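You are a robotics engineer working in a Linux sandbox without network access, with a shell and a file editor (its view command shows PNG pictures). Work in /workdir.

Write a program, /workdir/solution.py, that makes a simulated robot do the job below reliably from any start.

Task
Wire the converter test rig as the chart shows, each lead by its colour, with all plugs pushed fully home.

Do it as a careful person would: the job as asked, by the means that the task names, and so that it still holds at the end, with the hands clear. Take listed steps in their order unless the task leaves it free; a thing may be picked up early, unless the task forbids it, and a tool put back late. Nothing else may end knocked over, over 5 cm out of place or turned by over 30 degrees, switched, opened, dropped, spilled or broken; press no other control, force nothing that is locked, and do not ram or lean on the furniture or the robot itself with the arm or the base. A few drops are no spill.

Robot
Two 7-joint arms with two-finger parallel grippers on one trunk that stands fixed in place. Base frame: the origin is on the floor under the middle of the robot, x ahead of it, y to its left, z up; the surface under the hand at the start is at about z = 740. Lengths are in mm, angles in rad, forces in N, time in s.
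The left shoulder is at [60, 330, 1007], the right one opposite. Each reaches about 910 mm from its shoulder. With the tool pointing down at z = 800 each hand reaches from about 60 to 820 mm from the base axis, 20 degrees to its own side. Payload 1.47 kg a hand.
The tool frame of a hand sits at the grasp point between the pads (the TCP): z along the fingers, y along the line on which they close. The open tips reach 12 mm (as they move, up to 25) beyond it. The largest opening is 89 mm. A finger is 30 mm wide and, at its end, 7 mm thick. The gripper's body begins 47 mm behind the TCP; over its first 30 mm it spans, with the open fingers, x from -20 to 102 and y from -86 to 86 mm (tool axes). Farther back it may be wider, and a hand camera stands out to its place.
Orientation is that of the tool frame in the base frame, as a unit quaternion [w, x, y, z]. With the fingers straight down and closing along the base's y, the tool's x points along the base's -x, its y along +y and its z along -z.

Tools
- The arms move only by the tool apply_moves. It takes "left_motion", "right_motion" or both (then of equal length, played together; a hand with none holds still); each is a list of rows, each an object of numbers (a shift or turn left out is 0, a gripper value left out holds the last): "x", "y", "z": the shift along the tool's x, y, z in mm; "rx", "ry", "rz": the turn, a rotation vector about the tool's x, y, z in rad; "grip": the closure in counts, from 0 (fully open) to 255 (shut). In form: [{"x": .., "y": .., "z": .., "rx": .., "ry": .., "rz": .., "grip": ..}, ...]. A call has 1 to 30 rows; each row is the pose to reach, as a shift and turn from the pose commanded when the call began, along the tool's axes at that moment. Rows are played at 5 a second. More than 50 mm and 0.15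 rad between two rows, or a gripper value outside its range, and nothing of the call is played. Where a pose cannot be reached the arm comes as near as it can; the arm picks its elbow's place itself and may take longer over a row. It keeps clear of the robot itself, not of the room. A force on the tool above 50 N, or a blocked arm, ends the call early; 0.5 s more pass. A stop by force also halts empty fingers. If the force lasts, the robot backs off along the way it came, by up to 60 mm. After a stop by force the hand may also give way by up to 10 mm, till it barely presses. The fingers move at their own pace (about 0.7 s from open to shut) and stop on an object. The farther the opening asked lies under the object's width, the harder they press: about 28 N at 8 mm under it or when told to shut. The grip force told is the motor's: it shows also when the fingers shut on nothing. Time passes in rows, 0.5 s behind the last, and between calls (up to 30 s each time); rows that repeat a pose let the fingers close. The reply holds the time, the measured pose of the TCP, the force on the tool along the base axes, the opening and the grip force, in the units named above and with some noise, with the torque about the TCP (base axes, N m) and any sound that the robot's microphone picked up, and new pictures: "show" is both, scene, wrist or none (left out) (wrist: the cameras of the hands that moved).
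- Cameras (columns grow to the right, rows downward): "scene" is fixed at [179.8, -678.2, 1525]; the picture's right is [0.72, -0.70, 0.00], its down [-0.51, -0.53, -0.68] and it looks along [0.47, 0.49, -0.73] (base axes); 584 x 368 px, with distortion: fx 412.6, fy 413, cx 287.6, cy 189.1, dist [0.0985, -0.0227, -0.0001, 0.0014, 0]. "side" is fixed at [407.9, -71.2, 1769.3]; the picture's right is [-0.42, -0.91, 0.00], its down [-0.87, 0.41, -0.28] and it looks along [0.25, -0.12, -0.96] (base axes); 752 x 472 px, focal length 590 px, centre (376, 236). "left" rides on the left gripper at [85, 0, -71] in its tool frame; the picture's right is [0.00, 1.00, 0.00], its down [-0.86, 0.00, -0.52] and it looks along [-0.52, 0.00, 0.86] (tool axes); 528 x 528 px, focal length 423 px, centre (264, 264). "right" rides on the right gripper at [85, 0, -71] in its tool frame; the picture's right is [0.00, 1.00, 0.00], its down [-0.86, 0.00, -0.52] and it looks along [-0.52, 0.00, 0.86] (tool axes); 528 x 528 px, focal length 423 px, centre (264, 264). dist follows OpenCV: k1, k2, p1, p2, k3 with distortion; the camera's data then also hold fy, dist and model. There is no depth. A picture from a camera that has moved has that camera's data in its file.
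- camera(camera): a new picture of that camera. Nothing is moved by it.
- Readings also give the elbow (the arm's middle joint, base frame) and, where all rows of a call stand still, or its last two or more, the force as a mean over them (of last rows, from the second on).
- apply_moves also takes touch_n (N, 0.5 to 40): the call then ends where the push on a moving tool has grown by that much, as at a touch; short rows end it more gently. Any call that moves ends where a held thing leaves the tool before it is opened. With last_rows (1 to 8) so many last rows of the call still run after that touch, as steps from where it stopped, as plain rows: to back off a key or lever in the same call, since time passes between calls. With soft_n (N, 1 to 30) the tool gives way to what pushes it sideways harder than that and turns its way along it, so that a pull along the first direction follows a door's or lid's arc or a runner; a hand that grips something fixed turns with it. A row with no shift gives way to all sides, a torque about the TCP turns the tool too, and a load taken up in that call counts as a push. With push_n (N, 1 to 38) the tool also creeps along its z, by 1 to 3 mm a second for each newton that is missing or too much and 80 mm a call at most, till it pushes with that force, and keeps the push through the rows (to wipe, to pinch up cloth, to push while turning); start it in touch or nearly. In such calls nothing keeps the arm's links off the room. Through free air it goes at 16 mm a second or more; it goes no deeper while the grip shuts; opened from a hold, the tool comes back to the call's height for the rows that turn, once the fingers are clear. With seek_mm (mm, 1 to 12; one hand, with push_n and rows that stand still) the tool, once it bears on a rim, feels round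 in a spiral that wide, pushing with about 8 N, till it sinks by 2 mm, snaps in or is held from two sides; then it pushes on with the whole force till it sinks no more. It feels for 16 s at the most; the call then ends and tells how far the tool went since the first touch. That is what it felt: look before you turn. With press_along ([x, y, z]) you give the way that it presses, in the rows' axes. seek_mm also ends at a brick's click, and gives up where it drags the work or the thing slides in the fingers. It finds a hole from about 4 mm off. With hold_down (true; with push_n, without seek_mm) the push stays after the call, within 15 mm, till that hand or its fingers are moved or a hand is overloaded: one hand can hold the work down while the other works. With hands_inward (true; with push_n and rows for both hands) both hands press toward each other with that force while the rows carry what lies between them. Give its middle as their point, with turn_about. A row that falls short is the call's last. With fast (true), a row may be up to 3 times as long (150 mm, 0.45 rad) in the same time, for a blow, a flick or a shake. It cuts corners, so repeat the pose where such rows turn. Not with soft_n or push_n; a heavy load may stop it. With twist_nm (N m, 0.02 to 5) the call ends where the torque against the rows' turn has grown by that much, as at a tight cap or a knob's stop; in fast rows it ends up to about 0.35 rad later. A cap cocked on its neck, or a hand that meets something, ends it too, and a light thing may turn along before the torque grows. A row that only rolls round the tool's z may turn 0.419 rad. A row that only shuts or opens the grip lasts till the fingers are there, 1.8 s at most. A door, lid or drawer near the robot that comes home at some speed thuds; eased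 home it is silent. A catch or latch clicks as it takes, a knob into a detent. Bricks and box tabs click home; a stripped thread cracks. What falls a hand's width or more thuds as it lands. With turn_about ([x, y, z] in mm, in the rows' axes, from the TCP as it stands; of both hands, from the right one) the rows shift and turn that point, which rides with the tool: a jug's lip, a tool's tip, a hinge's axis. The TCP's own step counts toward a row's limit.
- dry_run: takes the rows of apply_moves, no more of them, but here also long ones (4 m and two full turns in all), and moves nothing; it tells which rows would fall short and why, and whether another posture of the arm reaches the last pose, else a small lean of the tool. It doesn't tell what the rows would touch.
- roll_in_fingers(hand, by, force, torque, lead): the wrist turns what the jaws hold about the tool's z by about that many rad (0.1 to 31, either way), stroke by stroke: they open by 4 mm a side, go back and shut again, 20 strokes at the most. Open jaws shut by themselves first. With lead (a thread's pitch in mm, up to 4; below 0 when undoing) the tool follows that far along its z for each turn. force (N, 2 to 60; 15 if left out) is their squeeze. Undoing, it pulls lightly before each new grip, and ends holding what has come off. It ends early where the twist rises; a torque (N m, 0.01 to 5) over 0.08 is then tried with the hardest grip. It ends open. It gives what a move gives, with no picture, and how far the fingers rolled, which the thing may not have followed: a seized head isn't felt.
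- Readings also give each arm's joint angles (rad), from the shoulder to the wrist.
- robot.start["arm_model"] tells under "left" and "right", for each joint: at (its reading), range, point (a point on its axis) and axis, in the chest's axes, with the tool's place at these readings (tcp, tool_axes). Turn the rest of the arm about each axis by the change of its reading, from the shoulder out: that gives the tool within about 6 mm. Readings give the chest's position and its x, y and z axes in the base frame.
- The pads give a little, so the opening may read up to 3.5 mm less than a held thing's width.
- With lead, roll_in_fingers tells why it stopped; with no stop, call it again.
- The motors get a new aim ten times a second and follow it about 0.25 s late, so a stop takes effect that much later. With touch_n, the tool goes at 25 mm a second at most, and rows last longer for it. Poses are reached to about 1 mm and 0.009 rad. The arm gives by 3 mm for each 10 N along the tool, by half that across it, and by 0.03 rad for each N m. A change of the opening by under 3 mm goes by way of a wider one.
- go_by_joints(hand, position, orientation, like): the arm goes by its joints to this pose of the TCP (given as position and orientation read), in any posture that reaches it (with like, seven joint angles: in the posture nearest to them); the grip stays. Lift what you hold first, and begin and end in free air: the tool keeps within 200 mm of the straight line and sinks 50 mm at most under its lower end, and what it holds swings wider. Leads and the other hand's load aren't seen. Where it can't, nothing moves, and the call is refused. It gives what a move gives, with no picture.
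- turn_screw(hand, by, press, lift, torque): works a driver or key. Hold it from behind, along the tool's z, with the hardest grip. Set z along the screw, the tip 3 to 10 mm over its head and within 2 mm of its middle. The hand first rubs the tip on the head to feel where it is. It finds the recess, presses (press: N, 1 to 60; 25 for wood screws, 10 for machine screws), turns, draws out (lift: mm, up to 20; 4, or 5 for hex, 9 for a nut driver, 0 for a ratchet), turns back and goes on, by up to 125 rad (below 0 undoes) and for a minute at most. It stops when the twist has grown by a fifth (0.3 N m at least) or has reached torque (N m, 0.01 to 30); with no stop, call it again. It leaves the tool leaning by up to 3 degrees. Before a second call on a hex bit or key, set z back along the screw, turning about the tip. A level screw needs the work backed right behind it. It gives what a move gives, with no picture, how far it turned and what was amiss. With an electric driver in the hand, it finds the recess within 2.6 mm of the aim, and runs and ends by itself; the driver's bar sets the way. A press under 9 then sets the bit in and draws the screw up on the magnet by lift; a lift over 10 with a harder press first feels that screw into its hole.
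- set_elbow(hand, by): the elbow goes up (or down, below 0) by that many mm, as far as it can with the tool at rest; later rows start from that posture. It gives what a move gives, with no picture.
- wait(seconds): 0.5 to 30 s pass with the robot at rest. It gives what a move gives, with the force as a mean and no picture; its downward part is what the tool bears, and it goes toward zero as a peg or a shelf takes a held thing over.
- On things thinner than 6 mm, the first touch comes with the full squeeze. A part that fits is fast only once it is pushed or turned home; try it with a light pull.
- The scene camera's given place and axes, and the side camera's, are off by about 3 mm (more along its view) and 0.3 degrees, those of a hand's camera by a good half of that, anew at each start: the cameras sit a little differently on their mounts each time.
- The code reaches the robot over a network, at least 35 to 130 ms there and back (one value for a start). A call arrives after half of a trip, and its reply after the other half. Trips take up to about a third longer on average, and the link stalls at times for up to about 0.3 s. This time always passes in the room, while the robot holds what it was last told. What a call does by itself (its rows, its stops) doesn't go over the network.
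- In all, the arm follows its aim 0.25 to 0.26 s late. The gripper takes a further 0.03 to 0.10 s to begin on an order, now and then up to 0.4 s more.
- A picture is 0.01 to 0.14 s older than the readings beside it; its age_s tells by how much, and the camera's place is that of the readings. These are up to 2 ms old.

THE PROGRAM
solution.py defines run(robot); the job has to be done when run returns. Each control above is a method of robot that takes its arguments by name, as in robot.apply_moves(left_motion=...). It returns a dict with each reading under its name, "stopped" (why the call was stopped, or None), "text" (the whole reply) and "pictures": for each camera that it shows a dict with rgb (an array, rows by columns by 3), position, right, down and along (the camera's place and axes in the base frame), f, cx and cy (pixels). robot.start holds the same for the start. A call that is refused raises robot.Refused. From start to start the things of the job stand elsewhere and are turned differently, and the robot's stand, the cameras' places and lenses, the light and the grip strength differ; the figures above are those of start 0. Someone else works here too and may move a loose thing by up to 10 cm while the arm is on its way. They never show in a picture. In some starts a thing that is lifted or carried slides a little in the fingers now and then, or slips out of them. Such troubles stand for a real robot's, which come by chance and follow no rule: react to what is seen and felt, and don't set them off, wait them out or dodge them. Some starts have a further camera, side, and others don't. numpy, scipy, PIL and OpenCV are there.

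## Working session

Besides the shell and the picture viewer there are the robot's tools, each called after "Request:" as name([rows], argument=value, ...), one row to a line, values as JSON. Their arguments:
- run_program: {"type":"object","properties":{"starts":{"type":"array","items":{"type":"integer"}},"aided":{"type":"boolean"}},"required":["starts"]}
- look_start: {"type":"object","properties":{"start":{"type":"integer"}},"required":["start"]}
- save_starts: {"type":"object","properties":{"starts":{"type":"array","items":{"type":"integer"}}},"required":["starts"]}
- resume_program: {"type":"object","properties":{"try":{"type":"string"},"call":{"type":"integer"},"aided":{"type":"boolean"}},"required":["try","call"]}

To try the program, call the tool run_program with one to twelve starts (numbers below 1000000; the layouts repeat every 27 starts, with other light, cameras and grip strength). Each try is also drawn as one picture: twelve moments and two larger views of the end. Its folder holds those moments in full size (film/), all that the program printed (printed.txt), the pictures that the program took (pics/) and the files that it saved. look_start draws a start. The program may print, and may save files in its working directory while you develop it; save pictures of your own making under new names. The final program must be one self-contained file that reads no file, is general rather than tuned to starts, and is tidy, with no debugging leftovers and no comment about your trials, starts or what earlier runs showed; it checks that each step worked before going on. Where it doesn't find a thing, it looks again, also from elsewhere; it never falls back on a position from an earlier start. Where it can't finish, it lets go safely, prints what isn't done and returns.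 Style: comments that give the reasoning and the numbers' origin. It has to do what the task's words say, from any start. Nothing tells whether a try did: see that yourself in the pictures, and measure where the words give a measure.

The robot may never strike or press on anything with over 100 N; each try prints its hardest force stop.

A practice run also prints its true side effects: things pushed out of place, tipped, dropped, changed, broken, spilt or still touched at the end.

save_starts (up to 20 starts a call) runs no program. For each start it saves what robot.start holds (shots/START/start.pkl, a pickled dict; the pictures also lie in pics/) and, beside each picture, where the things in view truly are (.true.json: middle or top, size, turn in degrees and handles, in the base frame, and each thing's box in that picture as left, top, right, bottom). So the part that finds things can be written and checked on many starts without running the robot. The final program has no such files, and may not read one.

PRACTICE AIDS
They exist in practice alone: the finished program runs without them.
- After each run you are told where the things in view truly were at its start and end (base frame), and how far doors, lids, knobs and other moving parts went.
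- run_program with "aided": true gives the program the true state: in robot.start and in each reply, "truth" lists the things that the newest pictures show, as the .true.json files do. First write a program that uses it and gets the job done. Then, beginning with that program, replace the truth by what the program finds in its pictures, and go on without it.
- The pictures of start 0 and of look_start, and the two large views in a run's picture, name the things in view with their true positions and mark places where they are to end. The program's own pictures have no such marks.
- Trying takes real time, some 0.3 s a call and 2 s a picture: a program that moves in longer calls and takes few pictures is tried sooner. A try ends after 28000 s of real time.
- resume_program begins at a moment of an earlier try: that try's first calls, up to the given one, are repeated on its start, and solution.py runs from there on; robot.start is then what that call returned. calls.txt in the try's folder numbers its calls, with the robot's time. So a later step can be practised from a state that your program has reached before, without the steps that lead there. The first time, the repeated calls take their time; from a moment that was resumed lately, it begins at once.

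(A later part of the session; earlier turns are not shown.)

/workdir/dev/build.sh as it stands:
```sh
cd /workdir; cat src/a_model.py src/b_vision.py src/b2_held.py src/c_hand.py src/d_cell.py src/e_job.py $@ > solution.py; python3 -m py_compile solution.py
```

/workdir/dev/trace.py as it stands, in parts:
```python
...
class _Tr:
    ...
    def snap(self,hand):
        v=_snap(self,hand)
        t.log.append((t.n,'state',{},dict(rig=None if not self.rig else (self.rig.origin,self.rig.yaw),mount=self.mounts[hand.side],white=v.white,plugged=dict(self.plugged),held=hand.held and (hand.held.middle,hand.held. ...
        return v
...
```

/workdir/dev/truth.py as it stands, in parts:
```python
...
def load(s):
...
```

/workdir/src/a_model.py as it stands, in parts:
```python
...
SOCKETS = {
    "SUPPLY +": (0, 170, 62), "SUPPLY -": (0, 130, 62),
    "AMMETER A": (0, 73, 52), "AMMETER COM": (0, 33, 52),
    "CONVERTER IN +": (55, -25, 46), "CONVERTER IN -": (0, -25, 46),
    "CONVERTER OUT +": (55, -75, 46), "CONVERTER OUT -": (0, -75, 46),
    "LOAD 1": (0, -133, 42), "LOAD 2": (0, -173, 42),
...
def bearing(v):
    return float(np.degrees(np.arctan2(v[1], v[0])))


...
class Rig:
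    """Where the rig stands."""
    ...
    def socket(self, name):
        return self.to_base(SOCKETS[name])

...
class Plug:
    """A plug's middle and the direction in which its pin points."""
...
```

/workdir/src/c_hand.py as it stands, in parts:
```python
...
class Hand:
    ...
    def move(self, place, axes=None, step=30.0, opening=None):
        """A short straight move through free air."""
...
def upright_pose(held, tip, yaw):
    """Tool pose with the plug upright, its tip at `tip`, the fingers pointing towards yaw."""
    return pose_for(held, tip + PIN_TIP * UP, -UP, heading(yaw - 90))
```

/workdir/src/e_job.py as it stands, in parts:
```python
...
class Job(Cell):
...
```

View /workdir/dev/m1.png

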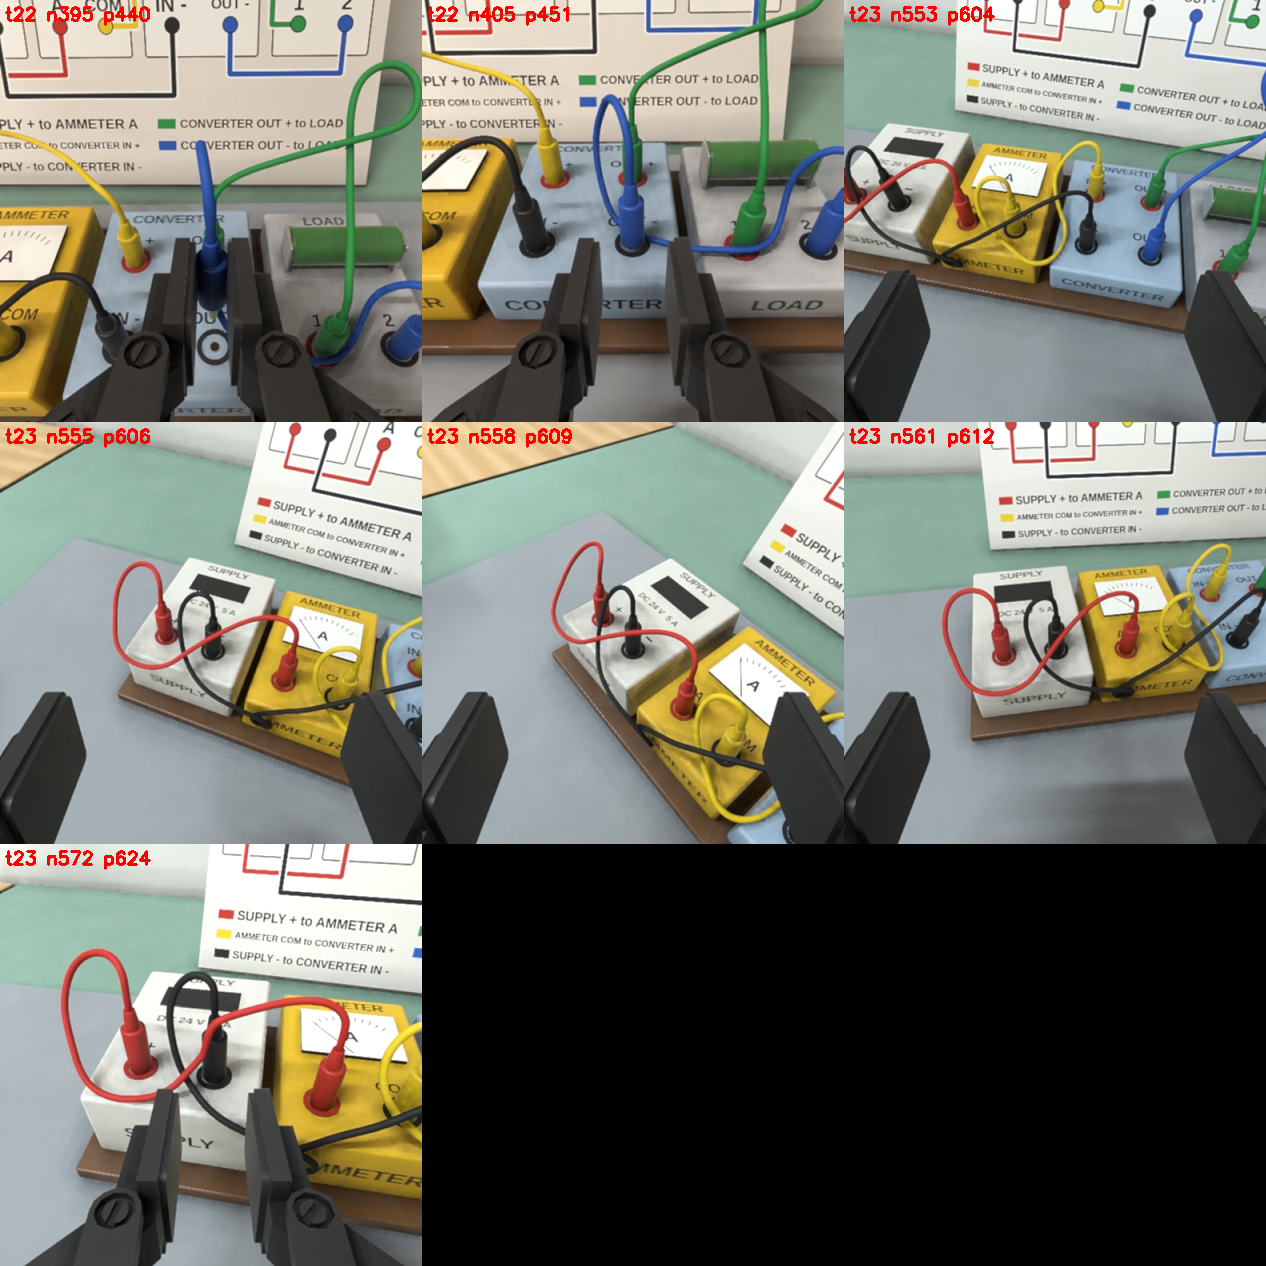

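```bash
cd /workdir && sed -n '393,398p' runs/016_start22/calls.txt | cut -c1-150; cat > dev/mkresume.py <<'E'
# mkresume.py RUN CALL BODY: a dev build that goes on from the picture taken at CALL
import sys,glob,pickle,base64,subprocess
d=sorted(glob.glob(f'/workdir/runs/{sys.argv[1]}*'))[0]; call=int(sys.argv[2])
start,log=pickle.load(open(d+'/trace.pkl','rb'))
mounts={}; whites={}; side=None
for n,name,kw,r in log:
    if n>call: break
    if name=='camera': side=kw['camera']
    elif name=='state': st=r; mounts[side]=r['mount']; whites[side]=r['white']
    elif 'left_position' in r: last=r
blob=base64.b64encode(pickle.dumps((start,last,st,mounts,whites,side))).decode()
open('/workdir/dev/_resume.py','w').write(f'''
import base64 as _b, pickle as _p2
def run(robot):
    start,last,st,mounts,whites,side=_p2.loads(_b.b64decode("{blob}"))
    robot.start=dict(start,pictures={{'scene':None}},**{{k:v for k,v in last.items() if k.startswith(('left_','right_'))}})
    job=Job(robot); job.rig=Rig(*st['rig']); job.mounts.update(mounts); job.whites.update(whites); job.plugged=dict(st['plugged'])
    job.chart=dict(zip(SOCKETS,'red black red yellow yellow black green blue green blue'.split()))
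    hand=job.active=job.hands[side]; hand.held=st['held'] and Plug(*st['held']); hand.marks=st['marks']
'''+''.join('    '+l for l in open(sys.argv[3])))
subprocess.run('sh /workdir/dev/build.sh dev/_resume.py dev/trace.py',shell=True)
E
cat > dev/body1.py <<'E'
name='CONVERTER OUT -'; yaw=bearing(hand.axes[:,2]); S=job.rig.socket(name)
def go(x,y,z,step=10): hand.move(*upright_pose(hand.held,S+job.rig.axes@np.array([x,y,z]),yaw),step=step)
job.snap(hand)
go(0,0,10); job.snap(hand)
for x,y in ((25,0),(0,-18),(-25,0)):
    go(0,0,2); go(x,y,2,5); job.snap(hand); go(0,0,2,5); go(0,0,12); job.snap(hand)
E
python3 dev/mkresume.py 016_start22 395 dev/body1.py
```

```text
393 545.5 s go_by_joints
394 546.5 s go_by_joints
395 546.5 s camera
396 547.8 s apply_moves
397 551.2 s apply_moves
398 553.9 s apply_moves
```

Request:
resume_program(try="016_start22", call=395)

```text
start 22: the program ran to its end; ended at 563 s after 21 calls; force stops 0; side effects: none; picture: runs/017_start22/film.png
truly, at the start (base frame, mm): red patch lead middle [627.0, 69.0, 751.0]; red banana plug middle [534.0, 48.0, 754.0], turned -92.0 degrees; red banana plug middle [534.0, 88.0, 754.0], turned 92.0 degrees; yellow patch lead middle [518.0, -177.0, 751.0]; yellow banana plug middle [496.0, -84.0, 754.0], turned 178.0 degrees; yellow banana plug middle [536.0, -83.0, 754.0], turned 5.0 degrees; black patch lead middle [626.0, 154.0, 750.0]; black banana plug middle [513.0, 132.0, 754.0], turned -90.0 degrees; black banana plug middle [512.0, 172.0, 754.0], turned 92.0 degrees; green patch lead middle [637.0, -450.0, 751.0]; green banana plug middle [544.0, -472.0, 754.0], turned -96.0 degrees; green banana plug middle [543.0, -432.0, 754.0], turned 96.0 degrees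; blue patch lead middle [644.0, -535.0, 751.0]; blue banana plug middle [546.0, -557.0, 754.0], turned -90.0 degrees; blue banana plug middle [545.0, -517.0, 754.0], turned -90.0 degrees; test rig kit board middle [618.0, -191.0, 744.0], turned -89.0 degrees
truly, at the end (base frame, mm): red patch lead middle [666.0, 30.0, 817.0]; red banana plug middle [641.0, -20.0, 821.0], turned -11.0 degrees; red banana plug middle [565.0, 51.0, 757.0], turned -86.0 degrees; yellow patch lead middle [712.0, -179.0, 824.0]; yellow banana plug middle [672.0, -266.0, 800.0], turned 112.0 degrees; yellow banana plug middle [643.0, -157.0, 811.0], turned -11.0 degrees; black patch lead middle [628.0, -110.0, 826.0]; black banana plug middle [641.0, -60.0, 821.0], turned 5.0 degrees; black banana plug middle [644.0, -215.0, 805.0], turned -72.0 degrees; green patch lead middle [697.0, -322.0, 872.0]; green banana plug middle [699.0, -265.0, 812.0], turned 29.0 degrees; green banana plug middle [646.0, -323.0, 801.0], turned 11.0 degrees; blue patch lead middle [625.0, -456.0, 764.0]; blue banana plug middle [554.0, -545.0, 754.0], turned 135.0 degrees; blue banana plug middle [585.0, -364.0, 754.0], turned -19.0 degrees; test rig kit board middle [619.0, -191.0, 744.0], turned -89.0 degrees
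```

```bash
cd /workdir && wc -l src/*.py && cat dev/build.sh && ls runs 2>/dev/null | tail -5; ls
```

```text
  207 src/a_model.py
   95 src/b2_held.py
  448 src/b_vision.py
  247 src/c_hand.py
  177 src/d_cell.py
  553 src/e_job.py
 1727 total
cd /workdir; cat src/a_model.py src/b_vision.py src/b2_held.py src/c_hand.py src/d_cell.py src/e_job.py $@ > solution.py; python3 -m py_compile solution.py
016_start20
016_start21
016_start22
016_start23
017_start22
__pycache__
dev
pics
runs
shots
solution.py
src
start0
```

```bash
cd /workdir && cat src/e_job.py
```

```text
# ---------------------------------------------------------------------------
# The job
# ---------------------------------------------------------------------------
# Holds as (lean, camera on the pin's side, slide, cost).  Under 10 degrees of lean the
# level hand comes too near the table; over 20 the cable runs into the camera.  The
# other holds only serve to move a plug to where one of the first can be had.
PLUGGING_HOLDS = ((15, False, 0, 0), (10, False, 0, 1), (20, False, 0, 2))
MOVING_HOLDS = tuple((lean, flipped, slide, cost + abs(slide) / 4) for slide in (0, -10, -19, 10, 22)
                     for lean, flipped, cost in ((15, False, 0), (0, False, 1), (0, True, 2), (20, True, 2),
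                                                 (35, False, 3), (45, True, 4), (55, False, 5), (70, True, 6),
                                                 (75, False, 7), (-20, False, 3), (-40, False, 4)))
# The deepest bite leaves the pads 0.7 mm over the board; the last two are too slight for plugging.
BITES = (5.3, 4.0, 2.7, 1.6)
# Where to look for a plug that is not where it was, in the rig frame.
SEARCH_SPOTS = ([(-100, y, 0) for y in (-320, -160, 0, 160, 320)] + [(40, y, 50) for y in (-110, 110)]
                + [(60, y, 0) for y in (-320, 320)] + [(-250, y, 0) for y in (-300, 0, 300)]
                + [(-60, y, 0) for y in (-480, 480)])
PROBE_FORCE, PUSH_FORCES = 6.0, (20.0, 24.0, 28.0)  # a straight pin slides in at 3 N and snaps home at 11 N
ATTEMPTS = 10  # for each socket in each round
PROUD = 2.5  # a picture tells a standing plug's height to 2 mm

Grasp = collections.namedtuple("Grasp", "cost hand held place axes way opening plugging")


class Job(Cell):
    def __init__(self, robot):
        super().__init__(robot)
        self.chart = {}  # socket: colour of the plug that belongs in it
        self.loose = {colour: [] for colour in COLOURS}  # last seen; a score of 0 marks one that may have moved
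        self.failed_takes = 0  # in a row
        self.misses = []  # places where the fingers have shut on no plug
        self.pressed = set()  # sockets whose plug a second push has shown to be home
        self.random = np.random.default_rng(0)
        self.whim = 0.0  # noise on the costs, so that a retry is not a repeat

    # --- getting to know the room ---
    def survey(self):
        """Find the rig, calibrate both hand cameras on it and note the plugs that lie before it."""
        for hand in list(self.hands.values()) * 2:  # one may have to go before the other can
            with going_on():
                self.park(hand)
        self.locate_rig()
        for hand in self.hands_for(self.rig.origin):
            self.calibrate(hand)
            for y in (0, 300) if hand.side == "left" else (0, -300):
                with going_on():
                    self.notice([self.look(self.rig.to_base((-70, y, 0)), 380, [hand], tilts=(31, 45, 60))])

    def read_wiring(self):
        """Read the chart; each look aims at where the last one found the most of it."""
        target = self.rig.to_base(CHART_ORIGIN)
        for swing, distance in itertools.product((0, 15, -15), (500, 450, 400)):
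            with going_on():
                target, chart = read_chart(self.look(target, distance, swing=swing, tilts=(85, 70, 55)), self.rig)
                if chart:
                    return chart
        raise Trouble("the chart cannot be read")

    def rig_has_moved(self):
        """Whether the rings and the standing plugs no longer show in their places."""
        for y in (-100, 100):
            with going_on():
                view = self.look(self.rig.to_base((0, y, 60)), 220, tilts=(70, 80))
                if sum(standing_height(view, self.rig, *socket) is not None for socket in self.chart.items()) >= 3:
                    return False
        return True

    # --- finding plugs ---
    def sockets_of(self, colour):
        return [name for name in self.plugged if self.plugged[name] == colour]

    def notice(self, views, wanted=None):
        """Note the loose plugs in some pictures; returns those of the wanted colour."""
        found = {}
        for colour, known in self.loose.items():
            free = 2 - len(self.sockets_of(colour))
            plugs = find_plugs(views, colour, self.rig) if free else []
            for plug in plugs:  # a plug scores 0.9 or more; a bend of cable or a shadow may reach 0.85
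                plug.score -= 0.05 * sum(np.linalg.norm(plug.middle - miss) < 10 for miss in self.misses)
            plugs = [p for p in plugs if p.score > (0.8 if colour == wanted else 0.88)
                     and np.linalg.norm(self.standing_points() - p.middle, axis=1).min(initial=99) > 10]
            found[colour] = sorted(plugs, key=lambda p: -p.score)[:free]
            others = [k for k in known if all(np.linalg.norm(k.middle - p.middle) > 25 for p in found[colour])]
            self.loose[colour] = (found[colour] + sorted(others, key=lambda p: -p.score))[:free]
        return found.get(wanted)

    def disturb(self, colour):
        for plug in self.loose[colour]:
            plug.score = 0.0

    def search(self, colour, name):
        """Loose plugs of a colour: as last seen, else from a look there, else from a look
        everywhere.  One is enough, unless the last try at taking one has failed."""
        enough = 2 - len(self.sockets_of(colour)) if self.failed_takes else 1
        targets = [plug.middle for plug in self.loose[colour]]
        near = targets[0] if targets else self.rig.socket(name)
        for target in targets + sorted(self.rig.to_base(SEARCH_SPOTS), key=lambda spot: np.linalg.norm(spot - near)):
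            if sum(plug.score > 0 for plug in self.loose[colour]) >= enough:
                break
            with going_on():
                swing = self.whim * self.random.uniform(-8, 8)
                first = self.look(target, 300, aside=-45, swing=swing)
                self.notice([first, self.look(target, 300, [self.active], 45, swing)], colour)
        plugs = [plug for plug in self.loose[colour] if plug.score > 0]
        if not plugs:
            raise Trouble(f"no loose {colour} plug is to be seen")
        return plugs

    # --- planning ---
    def insertions(self, hand, held, name):
        """Ways to stand a held plug in a socket, best first, as (cost, yaw, posture)."""
        options = []
        for swing in range(-50, 51, 10):
            place, axes = upright_pose(held, self.rig.socket(name) - PIN_LENGTH * UP, self.rig.yaw + swing)
            room = self.clearance(place, axes)
            if room > 4 and hand.arm.solve(place + 60 * UP, axes) is not None:
                for strain, posture in hand.arm.postures(place, axes):
                    under = self.arm_clearance(hand.arm, posture)
                    if under > 10:
                        cost = max(0, 12 - room) + max(0, 20 - under) / 4 + abs(swing) / 20 + 4 * strain
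                        options.append((cost + self.whim * self.random.random(), self.rig.yaw + swing, posture))
        return sorted(options, key=lambda option: option[0])

    def grasps(self, plug, hands, holds):
        """Ways to take a plug that leave the hand room, best first; reach is not yet checked."""
        others = [p.spine() for plugs in self.loose.values() for p in plugs if np.linalg.norm(p.middle - plug.middle) > 8]
        others = np.array(others).reshape(-1, 3)
        level, plugging, found = np.cross(UP, plug.axis) + (0, 1e-4, 0), holds is PLUGGING_HOLDS, []
        for (lean, flipped, slide, cost), roll, opening in itertools.product(holds, range(0, 360, 20), PADS):
            for bite in BITES[:2] if plugging else BITES:
                held = held_plug(lean, bite, flipped, slide)
                place, axes = pose_for(held, plug.middle, plug.axis, turn(plug.axis * np.radians(roll)) @ level)
                if axes[2, 2] < 0.1 and is_pinched(held) and self.pad_clearance(place, axes, opening) > -0.5:
                    break
            else:
                continue
            room = self.clearance(place, axes, opening)
            if room < (3 if plugging else 1):
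                continue
            # The way out leads square off the plug and upward, in the plane of the pads.
            way = 0.5 * UP - unit(axes[:, 2] - plug.axis * (plug.axis @ axes[:, 2]))
            way = unit(way - axes[:, 1] * (way @ axes[:, 1]))
            crowd = 3 * max(0, BODY_RADIUS + 2 - hand_distance(place, axes, opening, others)) + (opening < OPENING)
            total = cost + crowd + 10 * abs(axes[2, 1]) + 2 * (BITES[0] - bite) + max(0, 8 - room)
            found += [Grasp(total + 2 * (hand is not self.active) + self.whim * self.random.random(),
                            hand, held, place, axes, way, opening, plugging) for hand in hands]
        return sorted(found, key=lambda grasp: grasp.cost)

    def in_reach(self, grasp):
        """Whether the way to a grasp is free and the arm can go it."""
        return (all(self.clearance(grasp.place + out * grasp.way, grasp.axes, grasp.opening) > 0 for out in (12, 25, 45))
                and all(self.reach(grasp.hand, grasp.place + out * grasp.way, grasp.axes) is not None for out in (0, 80)))

    def plugging_grasp(self, plug, hands, name, known):
        """The best grasp from which a plug can go straight into a socket, or None.
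        known remembers what each hold costs at the socket."""
        best = None
        for grasp in self.grasps(plug, hands, PLUGGING_HOLDS):
            if best and grasp.cost > best.cost:
                break
            key = grasp.hand.side, round(grasp.held.axis[2], 2)
            if key not in known:
                known[key] = min((option[0] for option in self.insertions(grasp.hand, grasp.held, name)), default=np.inf)
            if grasp.cost + known[key] < (best.cost if best else np.inf) and self.in_reach(grasp):
                best = grasp._replace(cost=grasp.cost + known[key])
        return best

    def plan(self, plugs, name):
        """The plug to take and the grasp for it.  The plug nearer to the socket goes
        first, as it drags the other the least."""
        plans, known, hands = [], {}, self.hands.values()
        for plug in plugs:
            grasp = (self.plugging_grasp(plug, hands, name, known)
                     or next(filter(self.in_reach, self.grasps(plug, hands, MOVING_HOLDS)), None))
            if grasp:
                distance = np.linalg.norm(plug.middle - self.rig.socket(name))
                doubt = max(0, 0.88 - plug.score)
                plans.append((grasp.cost + distance / 10 + 30 * (not grasp.plugging) + 500 * doubt, plug, grasp))
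        if not plans:
            raise Trouble("the hand finds no room to take the plug")
        return min(plans, key=lambda plan: plan[0])[1:]

    # --- taking and laying down ---
    def study(self, grasp, colour, plug):
        """Measure a plug from two close pictures, taken either side of the way in."""
        hand, aside = grasp.hand, 38 * heading(bearing(grasp.axes[:, 1]))
        for lift in (0, 30, 60):
            places = [grasp.place + 70 * grasp.way + lift * UP + side * aside for side in (1, -1)]
            if all(min(self.clearance(p, grasp.axes), self.pad_clearance(p, grasp.axes)) > 8 for p in places):
                break
        places.sort(key=lambda place: np.linalg.norm(place - hand.arm.shoulder))
        self.travel(hand, places[0], grasp.axes, OPENING)
        views = [self.snap(hand)]
        hand.play(places[1], grasp.axes, 40.0)  # any baseline serves, so falling short does no harm
        views.append(self.snap(hand))
        plugs = self.notice(views, colour)
        if not plugs:
            raise Trouble(f"the {colour} plug is no longer where it was")
        return refine_plug(views, colour, self.rig, min(plugs, key=lambda p: np.linalg.norm(p.middle - plug.middle)))

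    def take(self, colour, name):
        """Find a plug and lift it; True if it is held so that it can go into the socket."""
        plug, grasp = self.plan(self.search(colour, name), name)
        for _ in range(3):
            before = grasp
            plug, grasp = self.plan([self.study(grasp, colour, plug)], name)
            if (grasp.hand is before.hand and np.linalg.norm(grasp.place - before.place) < 25
                    and np.linalg.norm(turn_between(grasp.axes, before.axes)) < 0.45):
                break
        else:
            raise Trouble(f"the {colour} plug looks different each time")
        hand = grasp.hand
        # Near the rig the fingers feel their way from farther off, past standing plugs and cables.
        out = 22 if self.rig.distance(plug.middle, skip=("table", "board")) > 30 else 60
        hand.move(grasp.place + out * grasp.way, grasp.axes, opening=grasp.opening)
        if hand.feel(grasp.place - hand.place, 3 + self.failed_takes, step=2.5):
            hand.move(hand.place + 0.5 * grasp.way)
        short = (hand.measured()[0] - grasp.place) @ grasp.way
        if short > 4.5:
            raise Trouble(f"the fingers met something {short:.0f} mm short of the {colour} plug")
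        width = hand.open_to(0)
        if not hand.grips():
            self.misses.append(plug.middle)
            raise Trouble(f"the fingers shut to {width} mm, not on the {colour} plug")
        # The pads have centred the plug; the picture corrects the rest.
        view = self.snap(hand)
        held = plug.seen_from(*view.tool_pose())
        hand.held = Plug(held.middle * (1, 0, 1), held.axis * (1, 0, 1))
        self.loose[colour] = [p for p in self.loose[colour] if np.linalg.norm(p.middle - plug.middle) > 15]
        self.disturb(colour)
        # A wider grip has caught a cable as well; a short one holds by the pads' corners only.
        fit = grasp.plugging and width < 2 * BODY_RADIUS + 1.3 and short < 2.5 and fit_held([view], hand.held, 0.7)
        if fit:
            hand.held, hand.marks = fit
        hand.move(hand.place + max(out, 40) * grasp.way, step=15)
        return bool(fit)

    def resting_pose(self, hand, spot, yaw):
        """A pose that sets the held plug down at a spot as flat as the hand allows, or None."""
        for rise, side in itertools.product((0, -20, 20, -40, -60), (90, -90)):
            place, axes = pose_for(hand.held, spot + 50 * UP, heading(yaw, rise), heading(yaw + side))
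            lowest = min(hand.held.moved(place, axes).spine()[2:, 2].min() - BODY_RADIUS, (place + PADS[OPENING] @ axes.T)[:, 2].min())
            place[2] += spot[2] - lowest
            if axes[2, 2] < 0 and self.clearance(place, axes) > 6 and self.reach(hand, place, axes) is not None:
                return place, axes
        return None

    def lay_down(self, hand, colour, name, away=50):
        """Put the held plug on a free part of the board from which it can go into its
        socket, at least so far away from where it is now."""
        here, socket = hand.held.moved(*hand.measured()).middle, self.rig.socket(name)
< truncated lines 254-261 >
...inalg.norm(s - other) > 50 for other in others)]
        spots.sort(key=lambda spot: np.linalg.norm(spot - here) + np.linalg.norm(spot - socket) + 20 * self.whim * self.random.random())
        choice, known = None, {}
        for spot, swing in itertools.product(spots, (0, -35, 35)):
            yaw = bearing(spot - anchor - 60 * heading(self.rig.yaw)) + swing  # as its cable would have it
            pose = self.resting_pose(hand, spot, yaw)
            if pose:
                choice = choice or pose
                if self.plugging_grasp(Plug(spot + BODY_RADIUS * UP, heading(yaw)), self.hands.values(), name, known):
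                    choice = pose
                    break
        if not choice:
            raise Trouble(f"there is no place to lay the {colour} plug down")
        self.travel(hand, choice[0] + 30 * UP, choice[1], OPENING)
        hand.feel(-34 * UP, 3, step=3)
        self.let_go(hand, colour)
        hand.move(hand.place + 50 * UP, step=15)

    def let_go(self, hand, colour):
        """Open the fingers and remember where the plug was held last."""
        plug = hand.held.moved(*hand.measured())
        self.loose[colour].insert(0, Plug(np.append(plug.middle[:2], self.rig.origin[2]), plug.axis))
        hand.held = None
        hand.open_to(OPENING)

    # --- plugging in ---
    def carry(self, hand, name):
        """Stand the held plug 35 mm over its socket, coming from the front, where no
        cable arches.  Returns the yaw of the fingers."""
        socket, depth = self.rig.socket(name), SOCKETS[name][0]
        options = self.insertions(hand, hand.held, name)
        options.sort(key=lambda option: option[0] + np.abs(option[2] - hand.angles()).max())
        # Ways in, each by its corner as (height, distance before the socket).  A plug that is nearly there needs none.
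        ways = [[(35, 60 + depth)], [(35, 35 + depth)], [(70, 20)]]
        if np.linalg.norm(hand.held.moved(*hand.measured()).at(PIN_TIP) - socket - 35 * UP) < 25:
            ways.insert(0, [])
        for (_, yaw, posture), way in itertools.product(options[:6], ways):
            goals = [hand.arm.solve(*upright_pose(hand.held, socket + height * UP - back * heading(yaw), yaw), like=posture)
                     for height, back in way + [(35, 0)]]
            if all(goal is not None and np.abs(goal - posture).max() < 1 for goal in goals):
                postures = self.route(hand, goals)
                if postures:
                    hand.glide(postures)
                    return yaw
        raise Trouble(f"the hand has no free way to {name}")

    def has_slipped(self, hand, view):
        """A plug that stays put in the fingers keeps its rim to 1 px and its back to 2 px."""
        if not hand.grips():
            raise Trouble("the plug has left the fingers")
        fit = fit_held([view], hand.held, 4.0)
        return not fit or (np.abs(fit[1] - hand.marks)[:2].max(1) > (1.5, 2.6)).any()

    def measure_hold(self, hand, view):
        views, start = [view], hand.place
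        for side in (-1, 1):
            hand.move(start + 10 * UP + 12 * side * hand.axes[:, 1])
            views.append(self.snap(hand))
        fit = fit_held(views, hand.held, 4.0)
        if not fit:
            raise Trouble("the plug has slid out of its place in the fingers")
        hand.held, hand.marks = fit

    def find_hole(self, hand, name, yaw, view, doubt):
        """Set the pin down where the hole most likely is, until it sinks in.  The hole
        draws it in from 1 mm off, so each miss rules out that much.  The pin is lifted
        between tries: dragged over the panel, the plug would turn in the fingers."""
        def tip_in(pose):
            return pose[0] + pose[1] @ hand.held.at(PIN_TIP)

        ring = find_ring(view, self.rig, name)
        # Aim by what this one picture shows, so that the arm's own errors drop out.
        aim = (self.rig.socket(name) if ring is None else ring) + tip_in(hand.measured()) - tip_in(view.tool_pose())
        grid = pixel_grid(6, 6, 0.25)
        distance = np.linalg.norm(grid, axis=1)
        belief = np.exp(-0.5 * (distance / doubt) ** 2) + 0.05 * np.exp(-0.5 * (distance / doubt / 2) ** 2)
        for count in range(9):
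            offset = grid[cv2.GaussianBlur(belief.reshape(49, 49), (0, 0), 3).argmax()]  # the arm scatters by 0.7 mm
            hand.move(*upright_pose(hand.held, aim + np.append(offset, 2 + 2 * doubt), yaw), step=15)
            hand.sounds.clear()
            hand.feel(-(22 + 2 * doubt) * UP, PROBE_FORCE)
            if -7 < (tip_in(hand.measured()) - aim)[2] < -2.5:  # a pin that enters askew rubs
                hand.feel(-12 * UP, PROBE_FORCE + 3)
            landed = tip_in(hand.measured()) - aim
            if landed[2] < -7:
                # A pin in the hole stops at the catch.  Going all the way, the plug was not upright.
                return hand.grips() and (landed[2] > 1 - PIN_LENGTH or "snap" in hand.sounds)
            belief *= 1 - 0.9 * np.exp(-np.linalg.norm(grid - landed[:2], axis=1) ** 4)
            hand.move(hand.place + 4 * UP)
            if count % 3 == 1 and self.has_slipped(hand, self.snap(hand)):
                break
        return False

    def push_home(self, hand, colour, name, yaw, forces):
        """Push the plug down, let go and draw back; returns its height as it then looks."""
        self.plugged[name], hand.held = colour, None
        self.pressed.discard(name)
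        for k, force in enumerate(forces):
            if k:  # a canted pin jams; let go, it straightens in its hole
                hand.move(hand.place + 2 * UP)
                hand.open_to(0)
            lost = not hand.grips()
            if not lost:
                hand.feel(-(14 + force) * UP, force, step=2)  # the level hand gives by 1 mm for each newton
            hand.open_to(OPENING - 2)
            if lost or "snap" in hand.sounds:
                break
        hand.move(hand.place - 45 * hand.axes[:, 2], step=15)
        height = standing_height(self.snap(hand), self.rig, name, colour)
        away = hand.place - (30 + SOCKETS[name][0]) * heading(yaw) + 30 * UP
        hand.glide([hand.arm.bend(hand.angles(), np.zeros(3), away)])
        if lost or height == EMPTY:
            del self.plugged[name]
            raise Trouble(f"the {colour} plug has not stayed in its socket")
        return height

    def insert(self, hand, colour, name):
        doubt = 1.0
        for _ in range(4):
            yaw = self.carry(hand, name)
            view = self.snap(hand)
            if self.has_slipped(hand, view):
                print(f"The {colour} plug has slid in the fingers.")
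                self.measure_hold(hand, view)
            elif self.find_hole(hand, name, yaw, view, doubt):
                height = self.push_home(hand, colour, name, yaw, PUSH_FORCES)
                if "snap" not in hand.sounds or (height or 0) > PROUD:
                    self.press(colour, name, height)
                return
            else:
                hand.move(hand.place + 30 * UP, step=15)
            doubt = 2.0
        raise Trouble(f"the {colour} pin does not find the hole of {name}")

    def grip_standing(self, name, height):
        """Grip a plug that stands in its socket: (hand, hold, yaw of the fingers)."""
        held = held_plug(15, BITES[0], slide=-2)  # a higher grip makes sure that the pads stay off the panel
        colour = self.plugged.pop(name)  # the plug is no obstacle to its own grip
        options = [(cost, yaw, hand) for hand in self.hands.values() for cost, yaw, _ in self.insertions(hand, held, name)]
        self.plugged[name] = colour
        if not options:
            raise Trouble(f"no hand gets at the plug in {name}")
        _, yaw, hand = min(options, key=lambda option: option[0] + 2 * (option[2] is not self.active))
        place, axes = upright_pose(held, self.rig.socket(name) + (max(height or 0, 0) - PIN_LENGTH) * UP, yaw)
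        self.travel(hand, place - 55 * axes[:, 2], axes, OPENING)
        hand.feel(place - hand.place, 4, step=4)
        hand.sounds.clear()
        hand.open_to(0)
        if not hand.grips():
            del self.plugged[name]
            raise Trouble(f"no plug stands in {name}")
        return hand, held, yaw

    def press(self, colour, name, height):
        """Give a standing plug another push."""
        hand, _, yaw = self.grip_standing(name, height)
        height = self.push_home(hand, colour, name, yaw, PUSH_FORCES[1:])
        if (height or 0) > PROUD:
            raise Trouble(f"the plug in {name} still stands {height} mm proud")
        self.pressed.add(name)

    def hoist(self, colour, name):
        """Free a plug that cannot be seen or taken: pull the lead's other plug out of the
        socket `name`, lift the whole lead off the rig and lay it out along the board."""
        hand, held, _ = self.grip_standing(name, 0)
        if hand.feel(55 * UP, PUSH_FORCES[-1], step=3) or not hand.grips():
            raise Trouble(f"the plug does not come out of {name}")
        del self.plugged[name]
        hand.held = held
        # 440 mm up, the longest lead hangs clear of the standing plugs.
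        foot = self.rig.to_base((-130, -np.sign(SOCKETS[name][1]) * 60, 0))
        for spot in (self.rig.to_base((-20, SOCKETS[name][1], 0)), foot):
            self.travel(hand, spot + 440 * UP, attitude(bearing(spot - hand.arm.shoulder), 60), OPENING)
        self.loose[colour] = [Plug(foot, -UP)]
        self.lay_down(hand, colour, name, away=150)

    # --- the whole ---
    def recover(self, colour, name):
        """Get the hand empty and clear after a step has gone wrong."""
        hand = self.active
        self.disturb(colour)
        if not hand:
            return
        with going_on():
            if hand.held and hand.grips():
                if self.room_along(hand, [hand.angles()] * 2) < 20:
                    hand.move(hand.place + 30 * UP, step=15)
                self.lay_down(hand, colour, name)
        with going_on():
            if hand.held:
                if hand.grips():
                    hand.feel(-150 * UP, 3, step=5)  # set it down where it is rather than drop it
                self.let_go(hand, colour)
            elif hand.reading("width") < NARROW_OPENING - 2:
                hand.open_to(OPENING)
            if self.room_along(hand, [hand.angles()] * 2) < 20:
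                hand.move(hand.place - 45 * hand.axes[:, 2], step=15)

    def wire(self, name):
        """One attempt at getting the right plug into a socket."""
        colour = self.chart[name]
        try:
            if self.failed_takes >= 3 and self.sockets_of(colour):
                print(f"Lifting the {colour} lead clear.")
                self.failed_takes = 0
                self.hoist(colour, self.sockets_of(colour)[0])
                return
            try:
                ready = self.take(colour, name)
            except Trouble:
                self.failed_takes += 1
                raise
            self.failed_takes = 0
            if ready:
                self.insert(self.active, colour, name)
                print(f"The {colour} plug is in {name}.")
            else:
                print(f"Moving the {colour} plug to a better place.")
                self.lay_down(self.active, colour, name)
        except Trouble as trouble:
            print(f"{name}: {trouble}.")
            self.recover(colour, name)

    def heights(self):
        """How far the right plug stands out of each socket, None where none shows.  One plug
        can hide another, so the sockets still in doubt get a look from either side."""
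        seen = {name: [] for name in self.chart}
        for swing, y in itertools.product((0, 30, -30), (-130, 0, 130)):
            doubtful = [name for name, heights in seen.items() if not heights or np.median(heights) > PROUD]
            if any(abs(SOCKETS[name][1] - y) < 70 for name in doubtful):
                with going_on():
                    view = self.look(self.rig.to_base((0, y, 60)), 220, swing=swing, tilts=(70, 80))
                    for name, colour in self.chart.items():
                        height = standing_height(view, self.rig, name, colour)
                        seen[name] += [] if height is None else [height]
        return {name: np.median(heights) if heights else None for name, heights in seen.items()}

    def check(self):
        """Look at all sockets and press each plug that does not look home.  Returns the
        sockets that are not done and whether a hand has touched any plug."""
        faults, touched = [], False
        for name, height in self.heights().items():
            if height == EMPTY or height is None and name not in self.plugged:
                self.plugged.pop(name, None)
                faults.append(name)
                continue
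            colour = self.plugged[name] = self.chart[name]
            if name not in self.pressed if height is None else height > PROUD:
                touched = True
                try:
                    self.press(colour, name, height)
                except Trouble as trouble:
                    print(f"{name}: {trouble}.")
                    self.recover(colour, name)
                    faults.append(name)
        return faults, touched

    def do(self):
        """Returns the sockets that are not done."""
        self.survey()
        self.chart = self.read_wiring()
        # A plug in the front row bars the way to the socket behind it, so the leads that
        # go to the back row come first.  Each lead is plugged in at its outer end first.
        leads = {colour: [name for name in self.chart if self.chart[name] == colour] for colour in COLOURS}
        order = [name for names in sorted(leads.values(), key=lambda names: -max(SOCKETS[n][0] for n in names))
                 for name in sorted(names, key=lambda n: -abs(SOCKETS[n][1]))]
        for _ in range(3):
            self.misses.clear()
            attempts = dict.fromkeys(order, 0)
            while name := next((n for n in order if n not in self.plugged and attempts[n] < ATTEMPTS), None):
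                self.whim, self.failed_takes = min(attempts[name], 3), min(attempts[name], self.failed_takes)
                if attempts[name] % 4 == 3 and self.rig_has_moved():
                    print("The rig is not where it was.")
                    self.survey()
                self.wire(name)
                attempts[name] += 1
            faults, touched = self.check()
            if not faults and not touched:
                break
        return faults


def run(robot):
    job = Job(robot)
    try:
        faults = job.do()
    except Trouble as trouble:
        print(f"Giving up: {trouble}.")
        faults = [name for name in SOCKETS if name not in job.plugged]
    if job.active:
        with going_on():
            job.park(job.active)
    print("Not done: " + ", ".join(faults) if faults else "All ten plugs are home.")
```

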